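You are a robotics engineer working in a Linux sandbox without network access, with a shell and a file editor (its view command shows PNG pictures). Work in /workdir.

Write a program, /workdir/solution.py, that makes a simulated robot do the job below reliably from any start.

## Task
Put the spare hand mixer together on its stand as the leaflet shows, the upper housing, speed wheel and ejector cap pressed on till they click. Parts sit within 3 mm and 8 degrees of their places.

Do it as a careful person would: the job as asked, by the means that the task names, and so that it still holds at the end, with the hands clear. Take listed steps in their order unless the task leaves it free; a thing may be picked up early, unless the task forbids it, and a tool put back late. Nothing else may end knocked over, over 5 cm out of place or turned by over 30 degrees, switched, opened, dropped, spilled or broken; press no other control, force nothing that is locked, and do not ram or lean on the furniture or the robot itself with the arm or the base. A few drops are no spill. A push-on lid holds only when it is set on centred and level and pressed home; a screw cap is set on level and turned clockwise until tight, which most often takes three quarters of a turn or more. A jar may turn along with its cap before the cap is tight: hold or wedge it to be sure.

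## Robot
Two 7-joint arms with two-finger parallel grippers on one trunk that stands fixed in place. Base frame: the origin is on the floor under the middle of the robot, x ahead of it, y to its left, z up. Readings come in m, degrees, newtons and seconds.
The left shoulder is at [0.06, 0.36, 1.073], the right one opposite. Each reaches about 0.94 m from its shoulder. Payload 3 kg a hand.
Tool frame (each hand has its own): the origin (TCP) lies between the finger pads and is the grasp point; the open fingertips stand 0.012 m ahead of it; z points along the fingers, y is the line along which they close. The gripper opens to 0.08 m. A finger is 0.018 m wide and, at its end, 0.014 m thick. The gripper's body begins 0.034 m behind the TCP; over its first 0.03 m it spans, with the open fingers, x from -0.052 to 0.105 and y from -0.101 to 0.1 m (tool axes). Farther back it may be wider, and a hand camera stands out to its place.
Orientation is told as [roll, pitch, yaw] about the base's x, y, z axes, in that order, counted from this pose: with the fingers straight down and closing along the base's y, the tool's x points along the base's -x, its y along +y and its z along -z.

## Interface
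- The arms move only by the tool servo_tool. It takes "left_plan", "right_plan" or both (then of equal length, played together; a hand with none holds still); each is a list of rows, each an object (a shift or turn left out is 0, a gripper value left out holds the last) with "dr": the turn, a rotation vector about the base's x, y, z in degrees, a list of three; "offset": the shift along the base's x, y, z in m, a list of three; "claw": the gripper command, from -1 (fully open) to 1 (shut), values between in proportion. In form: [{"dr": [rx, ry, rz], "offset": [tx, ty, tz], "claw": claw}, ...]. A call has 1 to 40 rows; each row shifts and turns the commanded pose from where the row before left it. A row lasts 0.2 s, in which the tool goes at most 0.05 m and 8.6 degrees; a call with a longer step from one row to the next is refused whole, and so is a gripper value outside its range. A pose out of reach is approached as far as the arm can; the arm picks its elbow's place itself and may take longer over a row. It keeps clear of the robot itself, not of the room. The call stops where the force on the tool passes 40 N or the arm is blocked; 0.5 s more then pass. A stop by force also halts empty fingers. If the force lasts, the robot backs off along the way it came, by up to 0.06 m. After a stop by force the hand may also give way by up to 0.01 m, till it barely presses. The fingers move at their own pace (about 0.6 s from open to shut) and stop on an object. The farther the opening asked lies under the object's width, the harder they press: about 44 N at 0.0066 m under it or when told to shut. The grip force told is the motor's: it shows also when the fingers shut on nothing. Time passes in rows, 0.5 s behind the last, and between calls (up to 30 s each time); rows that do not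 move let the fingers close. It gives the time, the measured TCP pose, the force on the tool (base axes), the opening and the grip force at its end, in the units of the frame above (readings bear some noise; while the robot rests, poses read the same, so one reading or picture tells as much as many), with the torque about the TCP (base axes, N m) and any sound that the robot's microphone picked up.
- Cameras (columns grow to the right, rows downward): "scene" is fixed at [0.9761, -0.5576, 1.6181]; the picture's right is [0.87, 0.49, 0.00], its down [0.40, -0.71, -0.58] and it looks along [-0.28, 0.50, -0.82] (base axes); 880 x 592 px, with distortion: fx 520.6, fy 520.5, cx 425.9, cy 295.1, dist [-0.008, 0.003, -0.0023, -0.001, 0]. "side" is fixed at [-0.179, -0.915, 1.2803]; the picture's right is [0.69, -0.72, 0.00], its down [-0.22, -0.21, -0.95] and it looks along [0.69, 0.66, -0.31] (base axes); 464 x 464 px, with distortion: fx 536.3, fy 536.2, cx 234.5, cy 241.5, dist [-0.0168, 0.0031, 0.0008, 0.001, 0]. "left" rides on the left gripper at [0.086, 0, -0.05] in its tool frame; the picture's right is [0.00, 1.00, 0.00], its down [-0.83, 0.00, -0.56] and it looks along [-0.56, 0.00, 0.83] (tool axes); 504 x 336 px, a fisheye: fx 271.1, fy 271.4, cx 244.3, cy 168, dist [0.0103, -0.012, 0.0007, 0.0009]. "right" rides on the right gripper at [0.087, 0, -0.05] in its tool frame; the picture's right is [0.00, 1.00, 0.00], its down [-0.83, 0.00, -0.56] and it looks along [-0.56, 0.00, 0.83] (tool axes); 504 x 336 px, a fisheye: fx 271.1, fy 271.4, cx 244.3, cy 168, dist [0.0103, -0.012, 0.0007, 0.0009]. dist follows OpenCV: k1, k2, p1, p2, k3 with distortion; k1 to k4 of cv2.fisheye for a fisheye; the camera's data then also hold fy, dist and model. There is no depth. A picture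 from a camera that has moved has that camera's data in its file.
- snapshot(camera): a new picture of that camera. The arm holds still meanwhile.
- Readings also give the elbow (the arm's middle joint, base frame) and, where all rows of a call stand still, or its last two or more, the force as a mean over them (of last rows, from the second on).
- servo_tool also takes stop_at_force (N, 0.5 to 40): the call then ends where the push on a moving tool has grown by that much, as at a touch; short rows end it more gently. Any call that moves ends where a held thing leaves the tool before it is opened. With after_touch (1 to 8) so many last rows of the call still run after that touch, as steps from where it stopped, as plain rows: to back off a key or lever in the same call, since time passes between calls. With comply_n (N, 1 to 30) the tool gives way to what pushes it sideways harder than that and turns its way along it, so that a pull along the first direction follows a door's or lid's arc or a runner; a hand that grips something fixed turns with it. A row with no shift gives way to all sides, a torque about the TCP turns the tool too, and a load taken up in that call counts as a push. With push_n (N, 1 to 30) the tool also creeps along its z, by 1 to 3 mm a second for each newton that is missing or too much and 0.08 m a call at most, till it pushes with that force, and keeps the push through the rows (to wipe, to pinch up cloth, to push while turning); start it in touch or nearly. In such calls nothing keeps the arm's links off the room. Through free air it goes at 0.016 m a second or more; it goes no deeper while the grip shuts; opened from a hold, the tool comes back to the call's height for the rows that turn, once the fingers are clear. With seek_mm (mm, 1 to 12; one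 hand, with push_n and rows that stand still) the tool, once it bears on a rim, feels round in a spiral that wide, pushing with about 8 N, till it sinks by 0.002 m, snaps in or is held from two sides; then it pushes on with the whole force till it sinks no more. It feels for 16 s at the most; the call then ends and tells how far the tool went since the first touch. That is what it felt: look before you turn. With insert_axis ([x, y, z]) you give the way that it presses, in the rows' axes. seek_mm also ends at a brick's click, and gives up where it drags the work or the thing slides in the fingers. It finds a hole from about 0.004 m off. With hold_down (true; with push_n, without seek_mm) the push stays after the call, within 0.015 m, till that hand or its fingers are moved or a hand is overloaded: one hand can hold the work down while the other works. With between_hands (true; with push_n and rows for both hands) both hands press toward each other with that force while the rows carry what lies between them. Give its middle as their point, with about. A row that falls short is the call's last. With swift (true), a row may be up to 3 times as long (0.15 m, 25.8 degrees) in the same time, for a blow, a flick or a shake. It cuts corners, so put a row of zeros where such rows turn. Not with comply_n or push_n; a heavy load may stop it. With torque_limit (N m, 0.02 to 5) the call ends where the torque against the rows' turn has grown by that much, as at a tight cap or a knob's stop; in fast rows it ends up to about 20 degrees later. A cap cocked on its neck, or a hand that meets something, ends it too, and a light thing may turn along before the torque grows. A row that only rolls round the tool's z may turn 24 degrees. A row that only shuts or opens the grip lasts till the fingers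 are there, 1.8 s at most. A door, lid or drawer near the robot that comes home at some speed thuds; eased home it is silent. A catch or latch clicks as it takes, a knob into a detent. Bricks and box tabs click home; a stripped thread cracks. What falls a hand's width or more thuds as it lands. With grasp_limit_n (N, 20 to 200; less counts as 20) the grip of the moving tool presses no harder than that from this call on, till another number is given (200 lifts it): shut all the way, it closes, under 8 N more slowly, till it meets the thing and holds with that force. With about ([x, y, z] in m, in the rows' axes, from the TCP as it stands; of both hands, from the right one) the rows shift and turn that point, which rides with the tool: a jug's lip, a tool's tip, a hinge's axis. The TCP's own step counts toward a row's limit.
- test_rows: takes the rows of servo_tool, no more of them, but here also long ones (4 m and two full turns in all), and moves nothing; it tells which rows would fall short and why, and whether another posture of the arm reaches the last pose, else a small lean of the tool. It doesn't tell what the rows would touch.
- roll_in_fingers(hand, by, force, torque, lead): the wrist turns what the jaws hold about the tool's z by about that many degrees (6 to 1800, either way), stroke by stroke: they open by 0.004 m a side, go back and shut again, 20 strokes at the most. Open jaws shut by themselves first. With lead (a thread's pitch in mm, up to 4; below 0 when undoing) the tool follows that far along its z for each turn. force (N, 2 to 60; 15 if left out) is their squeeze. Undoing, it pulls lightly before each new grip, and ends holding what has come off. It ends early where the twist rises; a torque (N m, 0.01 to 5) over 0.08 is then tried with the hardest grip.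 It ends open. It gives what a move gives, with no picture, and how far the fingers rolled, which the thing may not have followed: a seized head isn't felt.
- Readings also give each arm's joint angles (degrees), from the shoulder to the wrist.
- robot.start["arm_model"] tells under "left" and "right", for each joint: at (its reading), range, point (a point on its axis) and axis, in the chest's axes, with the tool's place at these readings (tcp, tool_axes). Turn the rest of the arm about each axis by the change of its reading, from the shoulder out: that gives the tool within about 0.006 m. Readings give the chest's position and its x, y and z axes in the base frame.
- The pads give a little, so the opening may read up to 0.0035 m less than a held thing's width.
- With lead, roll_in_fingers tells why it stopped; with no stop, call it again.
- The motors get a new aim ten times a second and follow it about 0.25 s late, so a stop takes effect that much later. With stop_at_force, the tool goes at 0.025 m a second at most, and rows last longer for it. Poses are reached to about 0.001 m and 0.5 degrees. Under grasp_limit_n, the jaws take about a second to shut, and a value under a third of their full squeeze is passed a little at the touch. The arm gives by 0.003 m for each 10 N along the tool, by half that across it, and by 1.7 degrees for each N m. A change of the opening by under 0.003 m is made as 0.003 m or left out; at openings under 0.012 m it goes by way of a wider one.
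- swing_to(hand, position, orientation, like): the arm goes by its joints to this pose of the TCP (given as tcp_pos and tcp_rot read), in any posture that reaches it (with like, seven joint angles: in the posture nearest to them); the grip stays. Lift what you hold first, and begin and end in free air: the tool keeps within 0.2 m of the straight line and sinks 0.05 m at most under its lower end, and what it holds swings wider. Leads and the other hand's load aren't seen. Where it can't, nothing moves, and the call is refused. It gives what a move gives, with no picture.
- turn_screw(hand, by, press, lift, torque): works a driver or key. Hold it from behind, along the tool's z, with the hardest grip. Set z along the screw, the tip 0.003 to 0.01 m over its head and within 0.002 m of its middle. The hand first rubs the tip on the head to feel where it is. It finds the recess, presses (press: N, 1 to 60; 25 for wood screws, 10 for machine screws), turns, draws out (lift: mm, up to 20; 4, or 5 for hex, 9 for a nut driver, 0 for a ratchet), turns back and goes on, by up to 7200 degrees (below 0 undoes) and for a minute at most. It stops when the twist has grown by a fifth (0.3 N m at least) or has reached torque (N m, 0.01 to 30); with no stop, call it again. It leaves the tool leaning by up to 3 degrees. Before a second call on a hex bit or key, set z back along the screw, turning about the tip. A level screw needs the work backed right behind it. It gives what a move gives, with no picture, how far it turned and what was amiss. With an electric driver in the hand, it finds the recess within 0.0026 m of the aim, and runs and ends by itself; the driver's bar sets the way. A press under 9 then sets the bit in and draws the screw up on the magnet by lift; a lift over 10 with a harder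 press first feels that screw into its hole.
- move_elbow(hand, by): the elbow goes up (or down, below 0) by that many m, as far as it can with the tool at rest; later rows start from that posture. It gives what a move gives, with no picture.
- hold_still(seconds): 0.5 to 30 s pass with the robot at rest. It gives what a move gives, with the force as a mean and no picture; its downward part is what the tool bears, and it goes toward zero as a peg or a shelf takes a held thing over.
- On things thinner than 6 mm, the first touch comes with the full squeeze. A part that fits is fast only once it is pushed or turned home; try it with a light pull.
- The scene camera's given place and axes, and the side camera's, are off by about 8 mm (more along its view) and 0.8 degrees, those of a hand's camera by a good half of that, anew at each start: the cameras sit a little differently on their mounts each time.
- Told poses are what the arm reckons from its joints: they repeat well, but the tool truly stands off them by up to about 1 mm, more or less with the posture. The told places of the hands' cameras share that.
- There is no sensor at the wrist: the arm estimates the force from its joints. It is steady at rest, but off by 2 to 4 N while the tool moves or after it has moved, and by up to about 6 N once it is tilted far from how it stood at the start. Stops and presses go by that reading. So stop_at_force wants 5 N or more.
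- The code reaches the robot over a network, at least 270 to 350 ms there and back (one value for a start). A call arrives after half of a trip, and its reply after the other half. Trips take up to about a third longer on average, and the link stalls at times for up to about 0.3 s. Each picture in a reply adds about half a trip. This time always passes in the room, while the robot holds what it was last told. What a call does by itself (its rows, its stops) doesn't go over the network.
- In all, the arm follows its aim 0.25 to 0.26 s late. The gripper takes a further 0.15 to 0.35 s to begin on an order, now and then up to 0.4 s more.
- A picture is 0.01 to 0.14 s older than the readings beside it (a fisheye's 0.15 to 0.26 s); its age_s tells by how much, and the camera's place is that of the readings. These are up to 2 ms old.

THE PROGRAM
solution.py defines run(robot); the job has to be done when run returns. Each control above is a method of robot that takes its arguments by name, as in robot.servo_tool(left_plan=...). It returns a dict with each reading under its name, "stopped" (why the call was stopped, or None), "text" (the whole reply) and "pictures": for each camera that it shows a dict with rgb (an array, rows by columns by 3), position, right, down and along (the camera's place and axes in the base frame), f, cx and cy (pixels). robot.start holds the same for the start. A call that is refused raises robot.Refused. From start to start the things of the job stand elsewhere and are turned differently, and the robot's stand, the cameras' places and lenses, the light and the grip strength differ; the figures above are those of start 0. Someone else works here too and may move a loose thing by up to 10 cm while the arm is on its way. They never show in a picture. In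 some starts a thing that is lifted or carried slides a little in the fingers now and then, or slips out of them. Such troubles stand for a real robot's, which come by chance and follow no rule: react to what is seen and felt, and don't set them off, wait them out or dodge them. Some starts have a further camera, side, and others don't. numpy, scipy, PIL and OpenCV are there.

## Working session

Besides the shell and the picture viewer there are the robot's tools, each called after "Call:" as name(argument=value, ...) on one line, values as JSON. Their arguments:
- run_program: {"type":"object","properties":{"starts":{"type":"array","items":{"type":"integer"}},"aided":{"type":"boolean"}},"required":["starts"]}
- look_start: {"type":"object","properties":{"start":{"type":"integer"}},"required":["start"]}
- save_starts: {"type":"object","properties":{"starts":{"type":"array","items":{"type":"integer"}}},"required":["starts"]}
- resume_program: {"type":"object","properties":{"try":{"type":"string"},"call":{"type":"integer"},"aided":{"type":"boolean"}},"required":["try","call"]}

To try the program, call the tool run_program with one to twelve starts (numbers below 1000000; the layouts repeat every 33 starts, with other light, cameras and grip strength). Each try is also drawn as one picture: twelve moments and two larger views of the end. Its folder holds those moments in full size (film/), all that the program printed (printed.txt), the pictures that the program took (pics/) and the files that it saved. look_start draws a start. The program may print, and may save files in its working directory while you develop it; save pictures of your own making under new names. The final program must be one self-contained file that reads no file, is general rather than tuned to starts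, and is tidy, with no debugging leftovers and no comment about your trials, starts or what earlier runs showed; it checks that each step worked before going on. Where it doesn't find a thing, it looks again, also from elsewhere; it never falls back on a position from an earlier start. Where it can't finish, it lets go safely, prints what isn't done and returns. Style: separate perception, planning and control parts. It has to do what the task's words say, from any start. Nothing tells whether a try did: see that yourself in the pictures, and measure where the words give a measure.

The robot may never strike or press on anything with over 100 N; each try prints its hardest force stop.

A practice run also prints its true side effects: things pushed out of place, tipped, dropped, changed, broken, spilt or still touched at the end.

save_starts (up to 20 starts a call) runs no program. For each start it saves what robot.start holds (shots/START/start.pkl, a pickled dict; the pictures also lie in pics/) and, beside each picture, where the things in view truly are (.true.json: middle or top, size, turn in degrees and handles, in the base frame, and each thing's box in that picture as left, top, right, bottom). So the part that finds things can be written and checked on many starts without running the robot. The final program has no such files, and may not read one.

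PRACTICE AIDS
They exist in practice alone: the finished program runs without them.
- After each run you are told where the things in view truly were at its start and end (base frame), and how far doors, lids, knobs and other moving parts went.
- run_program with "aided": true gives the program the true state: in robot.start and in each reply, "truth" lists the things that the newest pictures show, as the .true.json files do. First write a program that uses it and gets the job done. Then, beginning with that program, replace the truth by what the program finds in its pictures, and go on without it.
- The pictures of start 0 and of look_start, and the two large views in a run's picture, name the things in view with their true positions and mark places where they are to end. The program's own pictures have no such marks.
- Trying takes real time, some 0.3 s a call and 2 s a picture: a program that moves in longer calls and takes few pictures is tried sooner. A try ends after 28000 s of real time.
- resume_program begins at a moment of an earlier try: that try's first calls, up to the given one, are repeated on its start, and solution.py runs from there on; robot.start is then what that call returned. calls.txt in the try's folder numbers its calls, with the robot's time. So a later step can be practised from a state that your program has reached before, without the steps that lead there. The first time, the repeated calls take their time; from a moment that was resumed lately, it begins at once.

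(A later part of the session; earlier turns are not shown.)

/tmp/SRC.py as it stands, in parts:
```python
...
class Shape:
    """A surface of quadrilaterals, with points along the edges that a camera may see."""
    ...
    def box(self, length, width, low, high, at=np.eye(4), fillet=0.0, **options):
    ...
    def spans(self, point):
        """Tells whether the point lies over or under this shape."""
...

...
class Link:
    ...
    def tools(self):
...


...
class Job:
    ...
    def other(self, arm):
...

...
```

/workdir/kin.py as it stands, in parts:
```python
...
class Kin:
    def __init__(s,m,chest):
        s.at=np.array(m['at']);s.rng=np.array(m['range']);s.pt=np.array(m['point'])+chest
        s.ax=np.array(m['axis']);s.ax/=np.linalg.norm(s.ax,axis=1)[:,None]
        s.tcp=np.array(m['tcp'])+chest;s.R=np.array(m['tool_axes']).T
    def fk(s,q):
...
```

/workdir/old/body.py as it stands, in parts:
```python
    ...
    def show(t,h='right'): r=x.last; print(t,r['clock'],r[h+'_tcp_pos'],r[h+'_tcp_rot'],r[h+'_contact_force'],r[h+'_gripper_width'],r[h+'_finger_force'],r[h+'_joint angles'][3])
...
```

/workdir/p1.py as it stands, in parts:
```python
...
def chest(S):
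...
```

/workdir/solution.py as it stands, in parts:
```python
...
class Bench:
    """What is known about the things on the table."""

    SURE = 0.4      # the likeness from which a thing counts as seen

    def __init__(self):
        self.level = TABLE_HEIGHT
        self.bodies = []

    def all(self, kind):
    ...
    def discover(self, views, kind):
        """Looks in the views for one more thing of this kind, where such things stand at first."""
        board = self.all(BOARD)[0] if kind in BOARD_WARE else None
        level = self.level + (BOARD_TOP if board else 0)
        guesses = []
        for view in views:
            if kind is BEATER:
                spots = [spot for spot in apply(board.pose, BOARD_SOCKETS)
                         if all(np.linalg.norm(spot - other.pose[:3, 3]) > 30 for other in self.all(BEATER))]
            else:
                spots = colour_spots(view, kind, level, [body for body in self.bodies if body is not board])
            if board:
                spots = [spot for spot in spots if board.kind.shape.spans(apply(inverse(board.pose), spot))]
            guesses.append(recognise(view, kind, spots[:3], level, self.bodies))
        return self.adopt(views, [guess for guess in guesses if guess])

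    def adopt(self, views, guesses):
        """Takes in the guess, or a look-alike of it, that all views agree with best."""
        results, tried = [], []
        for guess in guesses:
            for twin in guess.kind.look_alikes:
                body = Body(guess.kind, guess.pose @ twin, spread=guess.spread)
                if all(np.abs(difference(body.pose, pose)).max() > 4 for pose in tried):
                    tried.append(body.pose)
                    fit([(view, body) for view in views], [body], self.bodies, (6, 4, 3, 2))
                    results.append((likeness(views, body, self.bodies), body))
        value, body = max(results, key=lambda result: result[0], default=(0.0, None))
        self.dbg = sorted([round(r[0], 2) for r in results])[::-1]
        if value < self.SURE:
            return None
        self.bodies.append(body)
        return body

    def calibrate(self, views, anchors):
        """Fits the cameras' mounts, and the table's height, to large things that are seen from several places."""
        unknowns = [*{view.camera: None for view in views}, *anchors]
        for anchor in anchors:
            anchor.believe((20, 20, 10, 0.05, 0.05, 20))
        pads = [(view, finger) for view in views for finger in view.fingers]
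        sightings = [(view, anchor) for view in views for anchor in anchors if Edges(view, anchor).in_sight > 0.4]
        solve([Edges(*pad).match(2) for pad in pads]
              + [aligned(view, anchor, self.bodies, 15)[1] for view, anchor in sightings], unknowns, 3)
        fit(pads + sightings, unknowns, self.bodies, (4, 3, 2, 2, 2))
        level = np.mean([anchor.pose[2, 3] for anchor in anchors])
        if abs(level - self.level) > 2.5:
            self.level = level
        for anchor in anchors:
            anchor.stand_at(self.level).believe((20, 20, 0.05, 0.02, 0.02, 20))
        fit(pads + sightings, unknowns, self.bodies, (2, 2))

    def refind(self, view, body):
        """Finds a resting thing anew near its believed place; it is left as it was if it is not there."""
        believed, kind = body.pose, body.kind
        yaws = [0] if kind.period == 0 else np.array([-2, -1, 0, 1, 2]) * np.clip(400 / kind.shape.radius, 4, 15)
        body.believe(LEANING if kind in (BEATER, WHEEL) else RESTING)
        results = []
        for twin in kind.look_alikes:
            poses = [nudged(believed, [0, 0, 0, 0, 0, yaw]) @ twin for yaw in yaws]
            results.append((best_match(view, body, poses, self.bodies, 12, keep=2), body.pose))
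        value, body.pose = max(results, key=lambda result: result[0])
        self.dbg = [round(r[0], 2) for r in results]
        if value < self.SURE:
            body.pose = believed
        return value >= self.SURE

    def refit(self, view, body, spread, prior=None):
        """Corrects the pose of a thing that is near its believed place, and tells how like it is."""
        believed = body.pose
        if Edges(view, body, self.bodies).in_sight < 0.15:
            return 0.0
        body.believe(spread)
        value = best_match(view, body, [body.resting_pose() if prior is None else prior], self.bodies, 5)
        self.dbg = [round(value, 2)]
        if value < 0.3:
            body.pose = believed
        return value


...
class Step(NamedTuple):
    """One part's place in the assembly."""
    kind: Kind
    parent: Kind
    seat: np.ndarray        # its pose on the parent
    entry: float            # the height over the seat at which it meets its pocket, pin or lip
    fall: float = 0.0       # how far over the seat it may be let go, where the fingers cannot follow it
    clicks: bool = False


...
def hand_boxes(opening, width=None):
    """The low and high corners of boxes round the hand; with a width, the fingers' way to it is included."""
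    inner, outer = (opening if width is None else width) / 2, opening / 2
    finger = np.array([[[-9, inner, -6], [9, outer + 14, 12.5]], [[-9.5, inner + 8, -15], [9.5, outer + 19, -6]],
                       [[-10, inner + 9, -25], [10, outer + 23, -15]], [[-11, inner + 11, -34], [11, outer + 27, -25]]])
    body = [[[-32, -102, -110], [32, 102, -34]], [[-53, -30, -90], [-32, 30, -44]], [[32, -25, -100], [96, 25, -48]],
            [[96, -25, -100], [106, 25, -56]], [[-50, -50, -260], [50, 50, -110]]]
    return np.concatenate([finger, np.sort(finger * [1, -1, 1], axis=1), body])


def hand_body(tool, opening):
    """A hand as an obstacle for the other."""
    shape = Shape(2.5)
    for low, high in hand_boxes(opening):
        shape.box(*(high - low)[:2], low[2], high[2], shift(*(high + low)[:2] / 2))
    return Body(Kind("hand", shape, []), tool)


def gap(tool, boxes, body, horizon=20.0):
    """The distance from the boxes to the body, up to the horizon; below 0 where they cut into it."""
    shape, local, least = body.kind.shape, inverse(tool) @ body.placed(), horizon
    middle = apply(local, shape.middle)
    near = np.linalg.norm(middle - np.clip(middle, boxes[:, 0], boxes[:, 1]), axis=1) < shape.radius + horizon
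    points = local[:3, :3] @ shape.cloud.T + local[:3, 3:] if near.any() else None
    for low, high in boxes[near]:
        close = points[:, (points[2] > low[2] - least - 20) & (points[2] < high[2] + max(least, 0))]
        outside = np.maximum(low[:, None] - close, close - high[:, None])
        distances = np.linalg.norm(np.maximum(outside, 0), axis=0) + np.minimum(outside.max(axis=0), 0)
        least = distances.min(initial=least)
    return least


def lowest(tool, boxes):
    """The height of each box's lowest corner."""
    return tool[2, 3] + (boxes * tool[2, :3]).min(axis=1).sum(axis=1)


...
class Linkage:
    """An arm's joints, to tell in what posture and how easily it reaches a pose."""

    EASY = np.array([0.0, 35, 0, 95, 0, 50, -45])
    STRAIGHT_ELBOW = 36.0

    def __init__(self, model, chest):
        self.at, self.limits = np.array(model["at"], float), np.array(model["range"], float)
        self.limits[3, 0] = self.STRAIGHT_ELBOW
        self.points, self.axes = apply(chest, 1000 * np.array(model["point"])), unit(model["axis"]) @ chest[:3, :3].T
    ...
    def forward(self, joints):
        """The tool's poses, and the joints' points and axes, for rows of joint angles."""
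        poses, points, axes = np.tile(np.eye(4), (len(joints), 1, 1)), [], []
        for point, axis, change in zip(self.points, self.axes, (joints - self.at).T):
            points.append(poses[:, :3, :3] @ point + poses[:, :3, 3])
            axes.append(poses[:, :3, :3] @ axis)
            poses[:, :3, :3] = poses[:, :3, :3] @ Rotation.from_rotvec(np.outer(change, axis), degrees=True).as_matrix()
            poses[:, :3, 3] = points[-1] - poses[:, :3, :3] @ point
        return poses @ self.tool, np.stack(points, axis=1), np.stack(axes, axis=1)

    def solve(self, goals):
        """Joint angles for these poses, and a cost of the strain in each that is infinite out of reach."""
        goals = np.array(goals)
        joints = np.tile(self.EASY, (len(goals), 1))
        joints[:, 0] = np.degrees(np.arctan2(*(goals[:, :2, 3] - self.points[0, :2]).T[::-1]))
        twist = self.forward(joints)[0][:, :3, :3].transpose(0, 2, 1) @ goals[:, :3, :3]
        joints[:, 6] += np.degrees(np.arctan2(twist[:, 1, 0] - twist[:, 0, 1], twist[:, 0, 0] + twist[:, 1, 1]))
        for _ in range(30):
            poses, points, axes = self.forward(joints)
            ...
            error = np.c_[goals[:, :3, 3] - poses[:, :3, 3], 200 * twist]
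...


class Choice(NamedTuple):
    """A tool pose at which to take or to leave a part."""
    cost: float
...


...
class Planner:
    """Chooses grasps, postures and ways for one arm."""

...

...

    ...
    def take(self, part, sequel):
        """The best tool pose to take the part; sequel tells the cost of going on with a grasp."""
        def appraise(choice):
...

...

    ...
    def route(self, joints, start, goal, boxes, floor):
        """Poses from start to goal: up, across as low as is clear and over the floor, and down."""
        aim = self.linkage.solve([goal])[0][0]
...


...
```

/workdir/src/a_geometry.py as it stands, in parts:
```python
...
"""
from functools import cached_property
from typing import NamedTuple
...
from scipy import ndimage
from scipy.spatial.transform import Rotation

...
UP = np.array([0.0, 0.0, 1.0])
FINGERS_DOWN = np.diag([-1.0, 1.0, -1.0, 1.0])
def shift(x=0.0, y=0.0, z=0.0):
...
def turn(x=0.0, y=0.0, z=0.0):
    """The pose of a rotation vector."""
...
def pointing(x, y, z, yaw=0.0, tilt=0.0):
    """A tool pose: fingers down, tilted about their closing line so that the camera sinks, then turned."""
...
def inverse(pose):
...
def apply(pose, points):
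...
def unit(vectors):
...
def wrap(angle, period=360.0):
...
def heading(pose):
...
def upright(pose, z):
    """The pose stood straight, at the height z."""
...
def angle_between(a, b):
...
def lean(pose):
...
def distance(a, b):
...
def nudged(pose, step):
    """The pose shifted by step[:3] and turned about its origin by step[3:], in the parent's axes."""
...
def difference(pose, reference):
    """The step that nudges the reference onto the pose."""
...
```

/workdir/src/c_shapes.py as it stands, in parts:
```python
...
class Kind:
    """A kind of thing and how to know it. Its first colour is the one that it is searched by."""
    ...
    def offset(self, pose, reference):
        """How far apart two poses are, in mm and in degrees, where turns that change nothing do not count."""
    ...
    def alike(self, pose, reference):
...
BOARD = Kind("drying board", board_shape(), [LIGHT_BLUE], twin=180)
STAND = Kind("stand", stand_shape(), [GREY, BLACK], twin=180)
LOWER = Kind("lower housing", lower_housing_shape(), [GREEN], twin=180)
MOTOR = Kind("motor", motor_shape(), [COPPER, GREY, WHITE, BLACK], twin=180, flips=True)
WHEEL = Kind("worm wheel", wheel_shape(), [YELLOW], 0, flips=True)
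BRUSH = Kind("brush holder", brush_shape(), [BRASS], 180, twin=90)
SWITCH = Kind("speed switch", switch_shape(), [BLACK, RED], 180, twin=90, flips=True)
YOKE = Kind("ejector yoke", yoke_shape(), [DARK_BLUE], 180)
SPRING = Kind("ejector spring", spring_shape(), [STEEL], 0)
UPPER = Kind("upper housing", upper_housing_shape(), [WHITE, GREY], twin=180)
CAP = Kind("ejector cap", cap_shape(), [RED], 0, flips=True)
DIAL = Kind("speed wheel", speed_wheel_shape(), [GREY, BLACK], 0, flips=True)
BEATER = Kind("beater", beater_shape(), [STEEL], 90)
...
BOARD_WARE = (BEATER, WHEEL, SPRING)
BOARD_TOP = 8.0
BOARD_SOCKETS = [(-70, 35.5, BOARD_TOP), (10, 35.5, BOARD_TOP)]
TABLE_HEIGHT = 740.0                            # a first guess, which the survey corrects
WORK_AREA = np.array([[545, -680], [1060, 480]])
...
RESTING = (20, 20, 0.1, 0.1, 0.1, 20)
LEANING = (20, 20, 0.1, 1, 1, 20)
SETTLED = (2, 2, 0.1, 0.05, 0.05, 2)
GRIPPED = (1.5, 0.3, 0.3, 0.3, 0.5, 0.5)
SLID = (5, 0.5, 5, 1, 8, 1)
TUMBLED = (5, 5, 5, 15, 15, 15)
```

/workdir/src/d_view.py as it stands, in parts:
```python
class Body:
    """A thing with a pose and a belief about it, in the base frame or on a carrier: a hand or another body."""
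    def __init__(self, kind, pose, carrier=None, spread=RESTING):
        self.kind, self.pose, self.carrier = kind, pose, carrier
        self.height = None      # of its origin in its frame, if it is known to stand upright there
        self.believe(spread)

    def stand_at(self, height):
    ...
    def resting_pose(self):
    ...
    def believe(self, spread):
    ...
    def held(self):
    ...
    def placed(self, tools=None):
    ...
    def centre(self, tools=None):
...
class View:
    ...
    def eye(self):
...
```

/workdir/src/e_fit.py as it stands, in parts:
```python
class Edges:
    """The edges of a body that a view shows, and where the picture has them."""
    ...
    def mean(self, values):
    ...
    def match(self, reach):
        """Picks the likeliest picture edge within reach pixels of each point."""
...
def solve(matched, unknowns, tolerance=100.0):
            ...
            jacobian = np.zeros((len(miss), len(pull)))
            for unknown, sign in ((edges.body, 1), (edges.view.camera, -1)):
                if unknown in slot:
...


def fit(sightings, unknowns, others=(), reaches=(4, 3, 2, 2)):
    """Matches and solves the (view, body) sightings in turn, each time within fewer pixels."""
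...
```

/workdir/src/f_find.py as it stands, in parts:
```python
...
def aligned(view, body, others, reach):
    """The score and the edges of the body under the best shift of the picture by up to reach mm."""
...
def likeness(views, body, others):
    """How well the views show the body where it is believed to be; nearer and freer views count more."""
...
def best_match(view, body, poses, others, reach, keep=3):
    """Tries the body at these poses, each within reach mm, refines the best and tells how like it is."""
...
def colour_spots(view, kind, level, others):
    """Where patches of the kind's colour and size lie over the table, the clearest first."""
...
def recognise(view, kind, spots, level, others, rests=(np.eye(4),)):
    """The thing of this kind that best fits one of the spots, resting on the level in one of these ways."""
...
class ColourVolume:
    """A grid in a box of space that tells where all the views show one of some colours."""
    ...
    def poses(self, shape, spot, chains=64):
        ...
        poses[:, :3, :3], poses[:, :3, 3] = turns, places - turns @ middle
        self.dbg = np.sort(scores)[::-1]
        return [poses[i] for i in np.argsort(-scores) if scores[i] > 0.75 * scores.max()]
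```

```bash
cd /workdir; mkdir -p old/v16; cp src/*.py exp/tail.py old/v16/
python - <<'E'
import re
def sub(f,a,b,n=1):
    s=open(f).read();assert s.count(a)>=1,(f,a);open(f,'w').write(s.replace(a,b) if n==0 else s.replace(a,b,n))
f='src/c_shapes.py'
sub(f,'''GRIPPED = (1.5, 0.3, 0.3, 0.3, 0.5, 0.5)
SLID = (5, 0.5, 5, 1, 8, 1)
TUMBLED = (5, 5, 5, 15, 15, 15)''','''SEATED = (2, 2, 1, 2, 2, 3)
TUMBLED = (5, 5, 5, 15, 15, 15)

# The same for a thing in the fingers: z is up and y the line along which they close.
GRIPPED = (1.5, 0.3, 0.3, 0.3, 0.5, 0.5)
SNATCHED = (2, 0.5, 1, 2, 3, 2)
SAGGED = (0.5, 0.3, 3, 0.3, 1, 0.5)
SWUNG = (1.5, 0.5, 3, 1, 4, 1)''')
f='src/d_view.py'
sub(f,'''        self.height = None      # of its origin in its frame, if it is known to stand upright there
''','''        self.height = None      # of its origin in its frame, if it is known to stand upright there
        self.strayed = False    # whether it had to be searched for
''')
f='src/e_fit.py'
sub(f,'for unknown, sign in ((edges.body, 1), (edges.view.camera, -1)):','for unknown, sign in ((edges.body, 1), (edges.body.carrier, 1), (edges.view.camera, -1)):')
f='src/f_find.py'
sub(f,'        self.dbg = np.sort(scores)[::-1]\n','')
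E
cat > src/g_bench.py <<'E'


class Bench:
    """What is known about the things on the table."""

    SURE = 0.4      # the likeness from which a thing counts as seen

    def __init__(self):
        self.level = TABLE_HEIGHT
        self.bodies = []
        self.missing = []       # parts that have to be searched for, each where it was last believed to be

    def all(self, kind):
        return [body for body in self.bodies if body.kind is kind]

    def loose(self, kind):
        return [body for body in self.all(kind) if body.carrier is None]

    def goal(self, step):
        return self.all(step.parent)[0].placed() @ step.seat

    def lose(self, body, tools=None):
        """Notes that a part's place is no longer known."""
        if body in self.bodies:
            self.bodies.remove(body)
            self.missing.append(Body(body.kind, body.placed(tools)))

    def discover(self, views, kind):
        """Looks in the views for one more thing of this kind, where such things stand at first."""
        board = self.all(BOARD)[0] if kind in BOARD_WARE else None
        level = self.level + (BOARD_TOP if board else 0)
        guesses = []
        for view in views:
            if kind is BEATER:
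                spots = [spot for spot in apply(board.pose, BOARD_SOCKETS)
                         if all(np.linalg.norm(spot - other.pose[:3, 3]) > 30 for other in self.all(BEATER))]
            else:
                spots = colour_spots(view, kind, level, [body for body in self.bodies if body is not board])
            if board:
                spots = [spot for spot in spots if board.kind.shape.spans(apply(inverse(board.pose), spot))]
            guesses.append(recognise(view, kind, spots[:3], level, self.bodies))
        return self.adopt(views, [guess for guess in guesses if guess])

    def adopt(self, views, guesses):
        """Takes in the guess, or a look-alike of it, that all views agree with best."""
        results, tried = [], []
        for guess in guesses:
            for twin in guess.kind.look_alikes:
                body = Body(guess.kind, guess.pose @ twin, spread=guess.spread)
                if all(np.abs(difference(body.pose, pose)).max() > 4 for pose in tried):
                    tried.append(body.pose)
                    fit([(view, body) for view in views], [body], self.bodies, (6, 4, 3, 2))
                    results.append((likeness(views, body, self.bodies), body))
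        value, body = max(results, key=lambda result: result[0], default=(0.0, None))
        self.dbg = [(round(r[0], 2), round(lean(r[1].pose))) for r in sorted(results, key=lambda r: -r[0])[:5]]  # DEV
        if value < self.SURE:
            return None
        self.bodies.append(body)
        return body

    def traces(self, views, kind, centre, reach):
        """The places within reach of the centre where a thing of this kind may be, the likeliest first."""
        low, high = (np.r_[centre[:2] + sign * reach, self.level + z] for sign, z in ((-1, 0), (1, 170)))
        volume = ColourVolume(views, kind.colours[:1], self.bodies, self.level, low, high, 3.0)
        spots = volume.spots(np.clip(0.25 * kind.shape.radius, 4, 12))
        return [spot for spot in spots if spot[2] - self.ground(spot, kind.shape.radius) < kind.shape.radius + 5]

    def ground(self, point, reach):
        """The height of the highest thing within reach of the plumb line under a point."""
        cloud = self.cloud()
        under = (np.linalg.norm(cloud[:, :2] - point[:2], axis=1) < reach) & (cloud[:, 2] < point[2])
        return cloud[under, 2].max(initial=self.level)

    def cloud(self):
        """Points on all things that are not held."""
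        return np.concatenate([apply(body.placed(), body.kind.shape.cloud) for body in self.bodies if not body.held])

    def retrieve(self, views, kind, spot, guesses):
        """Takes in a thing of this kind that lies near the spot in whatever way; guesses are poses to try as well."""
        shape = kind.shape
        standing = recognise(views[0], kind, [spot], self.level, self.bodies)
        guesses = [*guesses, *([standing.pose] if standing else [])]
        reach = 1.6 * shape.radius + 8
        volume = ColourVolume(views, kind.colours, self.bodies, self.level, spot - reach, spot + reach, reach / 60 + 0.5)
        flip = shift(*shape.middle) @ turn(x=180) @ shift(*-shape.middle)
        for pose in volume.poses(shape, spot):
            if len(guesses) < 16 and not any(kind.alike(pose, other) for other in guesses):
                guesses += [pose, pose @ flip] if kind.flips else [pose]
        body = self.adopt(views, [Body(kind, pose, spread=TUMBLED) for pose in guesses])
        if body:
            body.strayed = True
            if lean(body.pose) < min(10, 200 / shape.radius) and abs(body.pose[2, 3] - self.level) < 3:
                body.stand_at(self.level).believe(RESTING)
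                fit([(view, body) for view in views], [body], self.bodies, (2, 2))
            elif kind.period == 0:
                body.pose = body.pose @ turn(z=np.degrees(np.arctan2(body.pose[2, 1], body.pose[2, 0])))
        return body

    def calibrate(self, views, anchors):
        """Fits the cameras' mounts, and the table's height, to large things that are seen from several places."""
        unknowns = [*{view.camera: None for view in views}, *anchors]
        for anchor in anchors:
            anchor.believe((20, 20, 10, 0.05, 0.05, 20))
        pads = [(view, finger) for view in views for finger in view.fingers]
        sightings = [(view, anchor) for view in views for anchor in anchors if Edges(view, anchor).in_sight > 0.4]
        solve([Edges(*pad).match(2) for pad in pads]
              + [aligned(view, anchor, self.bodies, 15)[1] for view, anchor in sightings], unknowns, 3)
        fit(pads + sightings, unknowns, self.bodies, (4, 3, 2, 2, 2))
        level = np.mean([anchor.pose[2, 3] for anchor in anchors])
        if abs(level - self.level) > 2.5:
            self.level = level
        for anchor in anchors:
            anchor.stand_at(self.level).believe((20, 20, 0.05, 0.02, 0.02, 20))
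        fit(pads + sightings, unknowns, self.bodies, (2, 2))

    def refind(self, view, body):
        """Finds a resting thing anew near its believed place; it is left as it was if it is not there."""
        believed, kind = body.pose, body.kind
        yaws = np.array([-2, -1, 0, 1, 2]) * np.clip(400 / kind.shape.radius, 4, 15)
        if kind.period == 0 or body.strayed:
            yaws = [0]
        body.believe(LEANING if kind in (BEATER, WHEEL) or lean(believed) > 3 else RESTING)
        results = []
        for twin in kind.look_alikes[:1 if body.strayed else 2]:
            poses = [nudged(believed, [0, 0, 0, 0, 0, yaw]) @ twin for yaw in yaws]
            results.append((best_match(view, body, poses, self.bodies, 6 if body.strayed else 12, 2), body.pose))
        value, body.pose = max(results, key=lambda result: result[0])
        self.dbg = [round(r[0], 2) for r in results]  # DEV
        if value < (0.3 if body.strayed else self.SURE):
            body.pose = believed
            return False
        if kind.period == 0 and lean(believed) <= 3:
            body.pose = body.pose @ turn(z=heading(inverse(body.pose) @ believed))
        return True

    def refit(self, view, body, spread):
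        """Corrects the pose of a thing that is near its believed place, and tells how like it is."""
        believed = body.pose
        if Edges(view, body, self.bodies).in_sight < 0.15:
            return 0.0
        body.believe(spread)
        value = best_match(view, body, [body.resting_pose()], self.bodies, 5)
        self.dbg = [round(value, 2)]  # DEV
        if value < 0.3:
            body.pose = believed
        return value

    def refit_held(self, view, part, spread):
        """Corrects the pose of a part in the fingers, where it can shift and turn about the point between them."""
        tool, others = view.tools[part.carrier], [body for body in self.bodies if body is not part]
        level = Body(None, upright(tool @ turn(z=90), tool[2, 3]) @ turn(z=90))
        pinch = Body(None, np.eye(4), level, spread)
        seen = Body(part.kind, inverse(level.pose) @ tool @ part.pose, pinch)
        solve([aligned(view, seen, others, 5)[1]], [pinch])
        fit([(view, seen)], [pinch], others)
        value = likeness([view], seen, others)
        self.dbg = [round(value, 2), difference(pinch.pose, np.eye(4))]  # DEV
        if value >= 0.3:
            part.pose = inverse(tool) @ seen.placed()
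E
cat > src/h_plan.py <<'E'


# ======================================================================================
# Planning
# ======================================================================================


class Step(NamedTuple):
    """One part's place in the assembly."""
    kind: Kind
    parent: Kind
    place: tuple            # of its origin on the parent
    entry: float            # the height over the seat at which it meets its pocket, pin or lip
    fall: float = 0.0       # how far over the seat it may be let go, where the fingers cannot follow it
    clicks: bool = False

    @property
    def seat(self):
        return shift(*self.place)

    def holds(self, pose):
        """Tells whether a pose on the parent is this seat, as nearly as a picture can show."""
        far, angle = self.kind.offset(pose, self.seat)
        if self.kind is BEATER:
            return distance(pose, self.seat) < 5 and lean(pose) < 6
        return far < 3.2 and angle < max(5, 200 / self.kind.shape.radius)


STEPS = [
    Step(LOWER, STAND, (-16, 0, 20), 8.0),
    Step(MOTOR, LOWER, (0, 0, 4), 10.7, fall=7),
    Step(WHEEL, LOWER, (-50, 17.5, 6), 10.8, fall=6),
    Step(WHEEL, LOWER, (-50, -17.5, 6), 10.8, fall=6),
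    Step(BRUSH, LOWER, (33.5, 19.5, 4), 10.7, fall=7),
    Step(BRUSH, LOWER, (33.5, -19.5, 4), 10.7, fall=7),
    Step(SWITCH, LOWER, (74, 0, 4), 11.6, fall=7),
    Step(YOKE, LOWER, (-50, 0, 38), 11.6),
    Step(SPRING, YOKE, (0, 0, 8.5), 15.5),
    Step(UPPER, LOWER, (0, 0, 27.6), 6.2, clicks=True),
    Step(CAP, UPPER, (-56, 0, 94), 8.7, clicks=True),
    Step(DIAL, UPPER, (-20, 0, 94), 7.8, clicks=True),
    Step(BEATER, STAND, (102, 28, 20), 25.6),
    Step(BEATER, STAND, (102, -28, 20), 25.6),
]

# What a grasp is good for: to set the part in, to pass it to the other hand, or only to put it down elsewhere.
TO_SEAT, TO_PASS, TO_MOVE = "seat", "pass", "move"


class Grasp(NamedTuple):
    pose: np.ndarray        # of the tool, in the part's frame
    width: float
    cost: float
    use: str = TO_SEAT
    spare: float = 15.0     # how much wider the fingers are on their way to it

    @property
    def approach_opening(self):
        return min(80.0, self.width + self.spare)

    @property
    def release_opening(self):
        return min(80.0, self.width + 8)


def pinches(points, yaws, width, tilts=(0, -8, 8, -15, 15, -22, 22, -30, 30), cost=0.0, use=TO_SEAT, depth=0.0):
    """Grasps of a width at these points, so deep on the pads; the first point and tilt are liked best."""
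    return [Grasp(pointing(*point, yaw, tilt) @ shift(z=-depth), width,
                  cost + 0.2 * (point != points[0]) + (tilt - tilts[0]) ** 2 / 500, use)
            for point in points for yaw in yaws for tilt in tilts]


STEM_YAWS = (0, -10, 10, -20, 20, -30, 30, -40, 40)
GRASPS = {
    LOWER: pinches([(-5, -38, 30), (-20, -38, 30), (-5, 38, 30), (-20, 38, 30)], (0, 180), 6.5),
    MOTOR: pinches([(0, 0, 38)], (0, 180), 44),
    WHEEL: pinches([(0, 0, 35.5)], (0,), 13),
    BRUSH: pinches([(0, 0, 38.5), (-2.5, 0, 38.5), (2.5, 0, 38.5)], (0,), 14)
    + pinches([(0, 0, 38.5)], (90,), 12, cost=0.5),
    SWITCH: pinches([(0, 0, 36), (-2.5, 0, 36), (2.5, 0, 36)], (0,), 26) + pinches([(0, 0, 36)], (90,), 12, cost=0.5),
    YOKE: pinches([(0, 0, 14.5), (0, 0, 16)], (90,), 18),
    SPRING: pinches([(0, 0, 17)], (0,), 13),
    UPPER: pinches([(5, 0, 86), (-10, 0, 86), (25, 0, 86)], (180,), 26) + pinches([(5, 0, 86)], (0,), 26, cost=2),
    CAP: pinches([(0, 0, 15), (0, 0, 16.5)], (0,), 17.8),
    DIAL: pinches([(0, 0, 14.5), (0, 0, 16)], (0,), 21),
    BEATER: pinches([(0, 0, 112)], (0,), 45, (50, 42, 58, 70, 80, 90), use=TO_PASS)
    + pinches([(0, 0, 50)], STEM_YAWS, 6, (-90, -85))
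    + pinches([(0, 0, 50), (0, 0, 58)], STEM_YAWS, 6, (-90, -85), cost=3, depth=5),
}

# Where each part can be pinched, however it lies: points between two faces, the line's yaw and the width.
PINCH_SITES = {
    LOWER: [([(x, y, 26) for x in (-5, -25, 20) for y in (-38, 38)], 0, 6.5)],
    MOTOR: [([(0, 0, 20), (0, 0, 30)], 0, 44), ([(0, -14, 5), (0, 14, 5)], 90, 26)],
    WHEEL: [([(0, 0, 27)], 0, 13), ([(0, 0, 16)], 0, 28.8)],
    BRUSH: [([(0, 0, z) for z in (26, 18, 31, 8)], yaw, width) for yaw, width in ((0, 14), (90, 12))],
    SWITCH: [([(0, 0, z) for z in (24, 17, 29, 8)], yaw, width) for yaw, width in ((0, 26), (90, 12))],
    YOKE: [([(0, 0, 4), (0, -15, 4), (0, 15, 4)], 90, 18), ([(0, 0, 4), (-5, 0, 4), (5, 0, 4)], 0, 56)],
    SPRING: [([(0, 0, 8), (0, 0, 11), (0, 0, 5)], 0, 13)],
    UPPER: [([(5, 0, 82), (-25, 0, 82), (30, 0, 82)], 0, 26), ([(-56.75, 0, 60), (56, 0, 60)], 90, 25.5)],
    CAP: [([(0, 0, 7.5), (0, 0, 10)], 0, 17.8)],
    DIAL: [([(0, 0, 6), (0, 0, 8)], 0, 21)],
    BEATER: [([(0, 0, 58), (0, 0, 45), (0, 0, 25)], yaw, 6) for yaw in range(0, 90, 15)],
}

# The leans at which a part rests on a table, and how far off upright it may be let go without toppling.
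RESTS = {LOWER: (0,), UPPER: (0,), WHEEL: (0, 49, 115), BEATER: (80,)}
STEADY = {WHEEL: 2, BRUSH: 6, SWITCH: 6, SPRING: 12, LOWER: 8, UPPER: 20, MOTOR: 20, YOKE: 20, CAP: 20, DIAL: 20}

REGRASP_COST = 25.0


@cache
def makeshift_grasps(kind):
    """Pinches from all round, on all of the pads, that serve to put the part down in a better place."""
    on_pads = [(0, 2), (0, 6), (-5, 7), (5, 7), (-6.5, 8.3), (6.5, 8.3)]
    grasps = []
    for points, yaw, width in PINCH_SITES[kind]:
        for point, side, tilt in product(points, (0, 180) if kind.period == 360 else (0,), range(0, 360, 8)):
            pose = pointing(*point, yaw + side, tilt)
            grasps += [Grasp(pose @ shift(-x, 0, -z), width, 0.5 * (point != points[0]) + (x * x + z * z) / 25, TO_MOVE)
                       for x, z in on_pads]
    if kind is UPPER:       # the hand leans sideways to reach it far out
        grasps += [Grasp(grasp.pose @ turn(x=roll), grasp.width + abs(roll) / 8, grasp.cost + abs(roll) / 2, TO_MOVE)
                   for grasp in GRASPS[UPPER] for roll in (-20, -15, -10, -5, 5, 10, 15, 20)]
    return grasps


def hand_boxes(opening, width=None):
    """The low and high corners of boxes round the hand; with a width, the fingers' way to it is included."""
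    inner, outer = (opening if width is None else width) / 2, opening / 2
    finger = np.array([[[-9, inner, -6], [9, outer + 14, 12.5]], [[-9.5, inner + 8, -15], [9.5, outer + 19, -6]],
                       [[-10, inner + 9, -25], [10, outer + 23, -15]], [[-11, inner + 11, -34], [11, outer + 27, -25]]])
    body = [[[-32, -102, -110], [32, 102, -34]], [[-53, -30, -90], [-32, 30, -44]], [[32, -25, -100], [96, 25, -48]],
            [[96, -25, -100], [106, 25, -56]], [[-50, -50, -260], [50, 50, -110]]]
    return np.concatenate([finger, np.sort(finger * [1, -1, 1], axis=1), body])


def load_box(kind, pose):
    """A box round a part that has this pose in the hand."""
    points = apply(pose, kind.shape.cloud)
    return np.array([[points.min(axis=0), points.max(axis=0)]])


def hand_body(tool, opening):
    """A hand as an obstacle for the other."""
    shape = Shape(2.5)
    for low, high in hand_boxes(opening):
        shape.box(*(high - low)[:2], low[2], high[2], shift(*(high + low)[:2] / 2))
    return Body(Kind("hand", shape, []), tool)


def gap(tool, boxes, body, horizon=20.0):
    """The distance from the boxes to the body, up to the horizon; below 0 where they cut into it."""
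    shape, local, least = body.kind.shape, inverse(tool) @ body.placed(), horizon
    middle = apply(local, shape.middle)
    near = np.linalg.norm(middle - np.clip(middle, boxes[:, 0], boxes[:, 1]), axis=1) < shape.radius + horizon
    points = local[:3, :3] @ shape.cloud.T + local[:3, 3:] if near.any() else None
    for low, high in boxes[near]:
        close = points[:, (points[2] > low[2] - least - 20) & (points[2] < high[2] + max(least, 0))]
        outside = np.maximum(low[:, None] - close, close - high[:, None])
        distances = np.linalg.norm(np.maximum(outside, 0), axis=0) + np.minimum(outside.max(axis=0), 0)
        least = distances.min(initial=least)
    return least


def lowest(tool, boxes):
    """The height of each box's lowest corner."""
    return tool[2, 3] + (boxes * tool[2, :3]).min(axis=1).sum(axis=1)


def too_low(tool, boxes, level):
    """How far the hand has to rise for its fingers, and with more room its body, to be clear of the level."""
    heights = lowest(tool, boxes) - level
    return max(0.8 - heights.min(), 6 - heights[8:].min())


def crowding(tool, boxes, bodies, room):
    """The cost of having less than so much room round the boxes; infinite where they would touch."""
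    cost = 0.0
    for body in bodies:
        free = gap(tool, boxes, body, room)
        if free < 0.3:
            return np.inf
        cost += 4 * (1 - free / room) ** 2
    return cost


def next_probe(probes):
    """Where a hole most likely is, from rows of x, y and the height at which the part stopped there."""
    probes = np.array(probes)
    grid = np.mgrid[-6:6.1:0.5, -6:6.1:0.5].reshape(2, -1).T
    far = np.linalg.norm(grid[:, None] - probes[:, :2], axis=2)
    misfits = []
    for chamfer in (0.0, 3.0):
        rim = probes[:, 2] - np.minimum(far, chamfer)
        misfits.append(2 * np.log1p((rim - np.median(rim, axis=1, keepdims=True)) ** 2 / 0.2).sum(axis=1))
    cost = np.minimum(*misfits) + np.sum(grid ** 2, axis=1) / 4
    return grid[np.argmin(np.where(far.min(axis=1) > 1.2, cost, np.inf))]


class Linkage:
    """An arm's joints, to tell in what posture and how easily it reaches a pose."""

    EASY = np.array([0.0, 35, 0, 95, 0, 50, -45])
    STRAIGHT_ELBOW = 36.0

    def __init__(self, model, chest):
        self.at, self.limits = np.array(model["at"], float), np.array(model["range"], float)
        self.limits[3, 0] = self.STRAIGHT_ELBOW
        self.points, self.axes = apply(chest, 1000 * np.array(model["point"])), unit(model["axis"]) @ chest[:3, :3].T
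        self.tool = shift(*apply(chest, 1000 * np.array(model["tcp"])))
        self.tool[:3, :3] = Rotation.from_matrix(chest[:3, :3] @ np.transpose(model["tool_axes"])).as_matrix()

    def forward(self, joints):
        """The tool's poses, and the joints' points and axes, for rows of joint angles."""
        poses, points, axes = np.tile(np.eye(4), (len(joints), 1, 1)), [], []
        for point, axis, change in zip(self.points, self.axes, (joints - self.at).T):
            points.append(poses[:, :3, :3] @ point + poses[:, :3, 3])
            axes.append(poses[:, :3, :3] @ axis)
            poses[:, :3, :3] = poses[:, :3, :3] @ Rotation.from_rotvec(np.outer(change, axis), degrees=True).as_matrix()
            poses[:, :3, 3] = points[-1] - poses[:, :3, :3] @ point
        return poses @ self.tool, np.stack(points, axis=1), np.stack(axes, axis=1)

    def solve(self, goals):
        """Joint angles for these poses, and a cost of the strain in each that is infinite out of reach."""
        goals = np.array(goals)
        joints = np.tile(self.EASY, (len(goals), 1))
        joints[:, 0] = np.degrees(np.arctan2(*(goals[:, :2, 3] - self.points[0, :2]).T[::-1]))
        twist = self.forward(joints)[0][:, :3, :3].transpose(0, 2, 1) @ goals[:, :3, :3]
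        joints[:, 6] += np.degrees(np.arctan2(twist[:, 1, 0] - twist[:, 0, 1], twist[:, 0, 0] + twist[:, 1, 1]))
        for _ in range(30):
            poses, points, axes = self.forward(joints)
            twist = Rotation.from_matrix(goals[:, :3, :3] @ poses[:, :3, :3].transpose(0, 2, 1)).as_rotvec()
            error = np.c_[goals[:, :3, 3] - poses[:, :3, 3], 200 * twist]
            slopes = np.concatenate([np.cross(axes, poses[:, None, :3, 3] - points), 200 * axes], axis=2)
            normal = slopes.transpose(0, 2, 1) @ slopes + 200 * np.eye(6)
            step = np.degrees(slopes @ np.linalg.solve(normal, error[..., None]))[..., 0]
            joints += step * np.minimum(1, 15 / np.abs(step).max(axis=1, keepdims=True).clip(1e-9))
            joints[:, :6] = np.clip(joints[:, :6], *self.limits[:6].T)
        joints[:, 6] = wrap(joints[:, 6] - self.limits[6].mean()) + self.limits[6].mean()
        margins = np.minimum(joints - self.limits[:, 0], self.limits[:, 1] - joints)
        strain = 10 * np.sum(np.maximum(0, 1 - margins / [35, 25, 35, 35, 35, 40, 60]) ** 2, axis=1)
        reached = (np.linalg.norm(error, axis=1) < 1) & np.all(margins > [10, 8, 10, 10, 10, 10, 20], axis=1)
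        return joints, np.where(reached, strain, np.inf)


class Choice(NamedTuple):
    """A tool pose at which to take or to leave a part."""
    cost: float
    tool: np.ndarray = None
    grasp: Grasp = None
    fall: float = 0.0

    def dearer(self, cost):
        return self._replace(cost=self.cost + cost)


def cheapest(choices, appraise, slack=0.0):
    """The best of the choices, to within the slack, after an appraisal that can only add to their costs."""
    best = Choice(np.inf)
    for choice in sorted(choices, key=lambda c: c.cost):
        if choice.cost + slack >= best.cost:
            break
        best = min(best, appraise(choice), key=lambda c: c.cost)
    return best


def stances(kind, grasp):
    """The ways to put a part down with this grasp, at the origin of a bare table; upright ones cost least."""
    line, boxes, choices = unit(grasp.pose[:3, 1] * [1, 1, 0]), hand_boxes(grasp.release_opening), []
    for rest in {sign * rest for rest in RESTS.get(kind, (0, 90)) for sign in (-1, 1)}:
        steady = 15 if rest else STEADY[kind]
        for share in np.linspace(-1, 1, 7):
            pose = turn(*line * (rest + share * steady))
            tool = shift(*-apply(pose, kind.shape.middle)[:2], -np.min(kind.shape.cloud @ pose[2, :3])) @ pose @ grasp.pose
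            fall = max(0.0, too_low(tool, boxes, 0) + 0.5)
            if tool[2, 2] < -0.5 and fall <= steady / 3:
                cost = abs(rest) / 4 + 4 * share ** 2 + fall + 4 * (1 + tool[2, 2])
                choices.append(Choice(cost, shift(z=fall) @ tool, grasp, fall))
    return sorted(choices, key=lambda choice: choice.cost)


class Planner:
    """Chooses grasps, postures and ways for one arm."""

    HOVER = 45.0    # how far behind a grasp the hand stops to look

    def __init__(self, bench, linkage):
        self.bench, self.linkage = bench, linkage

    def others(self, *parts):
        return [body for body in self.bench.bodies if body not in parts and not body.held]

    def reachable(self, choices):
        """The choices that the arm reaches with its hand and wrist clear, the strain added to their costs."""
        level = self.bench.level
        choices = [choice for choice in choices if choice.tool[2, 2] < 0.15
                   and too_low(choice.tool, hand_boxes(choice.grasp.width if choice.grasp else 30), level) < 0]
        if not choices:
            return []
        joints, strains = self.linkage.solve([choice.tool for choice in choices])
        wrists = self.linkage.forward(joints)[1][:, 5]
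        room = np.minimum(KDTree(self.bench.cloud()[::4]).query(wrists, distance_upper_bound=100)[0],
                          wrists[:, 2] - level)
        return [choice.dearer(strain) for choice, strain, free in zip(choices, strains, room)
                if strain < np.inf and free > 70]

    def appraise_taking(self, part, choice):
        """Adds the cost of the crowding, with the fingers as far open as there is room for."""
        def crowded(option):
            opening, width = option.grasp.approach_opening, option.grasp.width
            boxes, others = hand_boxes(opening, width), self.others(part)
            if (too_low(option.tool, boxes, self.bench.level) > 0 or gap(option.tool, hand_boxes(opening), part, 1) < 0
                    or option.grasp.use == TO_MOVE and gap(option.tool, hand_boxes(width + 4), part, 1) < 0):
                return Choice(np.inf)
            cost = crowding(option.tool, boxes, others, 12)
            if cost < np.inf:
                cost += crowding(option.tool @ shift(z=-self.HOVER), boxes, others, 6)
            return option.dearer(cost)

        return cheapest([choice, choice._replace(grasp=choice.grasp._replace(spare=8.0)).dearer(5)], crowded)

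    def take(self, part, grasps, sequel):
        """The best tool pose to take the part; sequel tells the cost of going on with a grasp."""
        def appraise(choice):
            cost = sequel(choice.grasp)
            return self.appraise_taking(part, choice.dearer(cost)) if cost < np.inf else Choice(np.inf)

        spun = [part.placed() @ spin for spin in part.kind.spins]
        choices = [Choice(grasp.cost, pose @ grasp.pose, grasp) for grasp in grasps for pose in spun]
        if grasps[0].use == TO_MOVE:
            choices = [choice.dearer(4 * (1 + choice.tool[2, 2]) + 8 * abs(choice.tool[2, 1])) for choice in choices
                       if choice.tool[2, 2] < -0.5 and abs(choice.tool[2, 1]) < 0.6]
        return cheapest(self.reachable(choices), appraise)

    def leavings(self, step, grasps):
        """The tool poses at which the arm can set the step's part in with these grasps."""
        spun = [self.bench.goal(step) @ spin for spin in step.kind.spins]
        return self.reachable(Choice(0.0, pose @ grasp.pose, grasp) for grasp in grasps for pose in spun)

    def leave(self, step, leavings):
        """The best of the leavings, each at the best height to let go."""
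        others = self.others(*self.bench.loose(step.kind))

        def crowded(choice):
            boxes = hand_boxes(choice.grasp.release_opening, choice.grasp.width)
            return choice.dearer(crowding(shift(z=choice.fall) @ choice.tool, boxes, others, 4))

        falls = np.linspace(0, step.fall, int(np.ceil(step.fall / 1.5)) + 1)
        return cheapest([choice._replace(fall=fall).dearer(0.5 * fall) for choice in leavings for fall in falls], crowded)

    def sequel(self, step):
        """A function that tells what it costs to go on with the step once a grasp is made."""
        leavings, known = self.leavings(step, [grasp for grasp in GRASPS[step.kind] if grasp.use == TO_SEAT]), {}

        def appraise(grasp):
            if grasp.use == TO_MOVE:
                return REGRASP_COST + min((stance.cost for stance in stances(step.kind, grasp)), default=np.inf)
            if grasp.use == TO_PASS:
                return np.inf if leavings else 0.0
            return self.leave(step, [choice for choice in leavings if choice.grasp is grasp]).cost

        def cost(grasp):
            if id(grasp) not in known:
                known[id(grasp)] = appraise(grasp)
            return known[id(grasp)]

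        return cost

    def put_down(self, part, grasp, near, outlook):
        """The best tool pose to put a held part on the table; outlook tells what it costs to take it up from there."""
        grasp, level = grasp._replace(pose=inverse(part.pose)), self.bench.level
        spots = np.mgrid[WORK_AREA[0, 0] + 75:790:25, WORK_AREA[0, 1] + 150:WORK_AREA[1, 1] - 130:25].reshape(2, -1).T
        room = KDTree(self.bench.cloud()[::4, :2]).query(spots)[0]
        costs = np.linalg.norm(spots - near[:2], axis=1) / 80 + np.abs(spots[:, 0] - 660) / 40 + 400 / (room + 1)
        places = []
        for index in np.argsort(costs):
            if len(places) < 12 and all(np.linalg.norm(spots[index] - spots[other]) > 60 for other in places):
                places.append(index)
        ways = stances(part.kind, grasp)[:3] or [Choice(0.0, shift(z=20) @ FINGERS_DOWN, grasp)]
        choices = [way._replace(tool=shift(*spots[index], level) @ turn(z=yaw) @ way.tool).dearer(costs[index])
                   for index in places for yaw in range(0, 360, 30) for way in ways]
        boxes = np.concatenate([hand_boxes(grasp.release_opening, grasp.width), load_box(part.kind, part.pose)])

        def appraise(choice):
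            ghost = Body(part.kind, choice.tool @ part.pose)
            if apply(ghost.pose, part.kind.shape.cloud)[:, 0].min() < WORK_AREA[0, 0] + 25:
                return Choice(np.inf)
            cost = sum(crowding(choice.tool @ shift(z=-back), boxes, self.others(), 25) for back in (0, self.HOVER))
            return choice.dearer(cost + min(outlook(ghost), 100)) if cost < np.inf else Choice(np.inf)

        return cheapest(self.reachable(choices), appraise, 12)

    def viewpoint(self, target, far, avoid=()):
        """A tool pose from which the camera looks down on the target past the fingers, from about so far."""
        choices = []
        for factor, yaw, tilt in product((1, 1.25, 1.6), range(-90, 91, 30), (0, -15, 15)):
            tool = pointing(*target, yaw, tilt) @ shift(0.5 * factor * far - 86, 0, 50 - 0.866 * factor * far)
            if all(angle_between(tool[:3, 0], other[:3, 0]) > 45 for other in avoid):
                choices.append(Choice(4 * (factor - 1) + abs(yaw) / 60 + abs(tilt) / 30, tool))
        choices = [choice for choice in choices if too_low(choice.tool, hand_boxes(30), self.bench.level + 55) < 0]
        return cheapest(self.reachable(choices),
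                        lambda choice: choice.dearer(3 * crowding(choice.tool, hand_boxes(30), self.others(), 25))).tool

    def route(self, joints, start, goal, boxes, floor):
        """Poses from start to goal: up, across as low as is clear and over the floor, and down."""
        aim = self.linkage.solve([goal])[0][0]
        count = int(max(distance(start, goal) / 20, np.abs(aim - joints).max() / 4)) + 3
        shares = (1 - np.cos(np.linspace(0, np.pi, count))) / 2
        across = self.linkage.forward(joints + np.outer(shares, aim - joints))[0]
        first, last = (np.r_[0, 0, 0, difference(*pair)[3:]] for pair in ((start, across[0]), (goal, across[-1])))
        across = np.array([nudged(pose, first + share * (last - first)) for pose, share in zip(across, shares)])
        bodies = self.others()
        for height in np.arange(min(start[2, 3], goal[2, 3]), self.bench.level + 330, 12):
            ends = [np.r_[pose[:2, 3], max(pose[2, 3], height)] for pose in (start, goal)]
            across[:, :3, 3] = ends[0] + np.outer(shares, ends[1] - ends[0])
            if (all(lowest(pose, boxes).min() > floor for pose in across)
                    and all(gap(pose, boxes, body, 15) >= 15 for pose in across for body in bodies)):
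                break
        return [across[0], *across, across[-1], goal]


class Strategy:
    """Chooses which hand takes a part and how, with a view to the step that it is for."""

    def __init__(self, arms, step):
        self.step, self.sequels = step, {arm: arm.planner.sequel(step) for arm in arms}

    def taking(self, part):
        """The arm and its choice: a grasp that serves the step if there is a good one, else a makeshift."""
        options = []
        for grasps in (GRASPS[part.kind], makeshift_grasps(part.kind)):
            options += [(arm, arm.planner.take(part, grasps, sequel)) for arm, sequel in self.sequels.items()]
            best = min(options, key=lambda option: option[1].cost)
            if best[1].cost < REGRASP_COST + 5:
                break
        return best

    def outlook(self, ghost):
        """What it costs to take up a part that is let go in this pose, once it has come to rest."""
        kind, level = ghost.kind, next(iter(self.sequels)).bench.level
        rest = min(RESTS.get(kind, (0, 90)), key=lambda rest: abs(rest - lean(ghost.pose)))
        pose = turn(*unit(np.cross(UP, ghost.pose[:3, 2])) * (rest - lean(ghost.pose))) @ ghost.pose
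        pose[:3, 3] = *ghost.pose[:2, 3], level - np.min(kind.shape.cloud @ pose[2, :3])
        return self.taking(Body(kind, pose))[1].cost
E
sed -i 's/^from functools import cached_property/from functools import cache, cached_property\nfrom itertools import product/; s/^from scipy.spatial.transform import Rotation/from scipy.spatial import KDTree\nfrom scipy.spatial.transform import Rotation/' src/a_geometry.py; python --version
```

```text
Python 3.13.15
```

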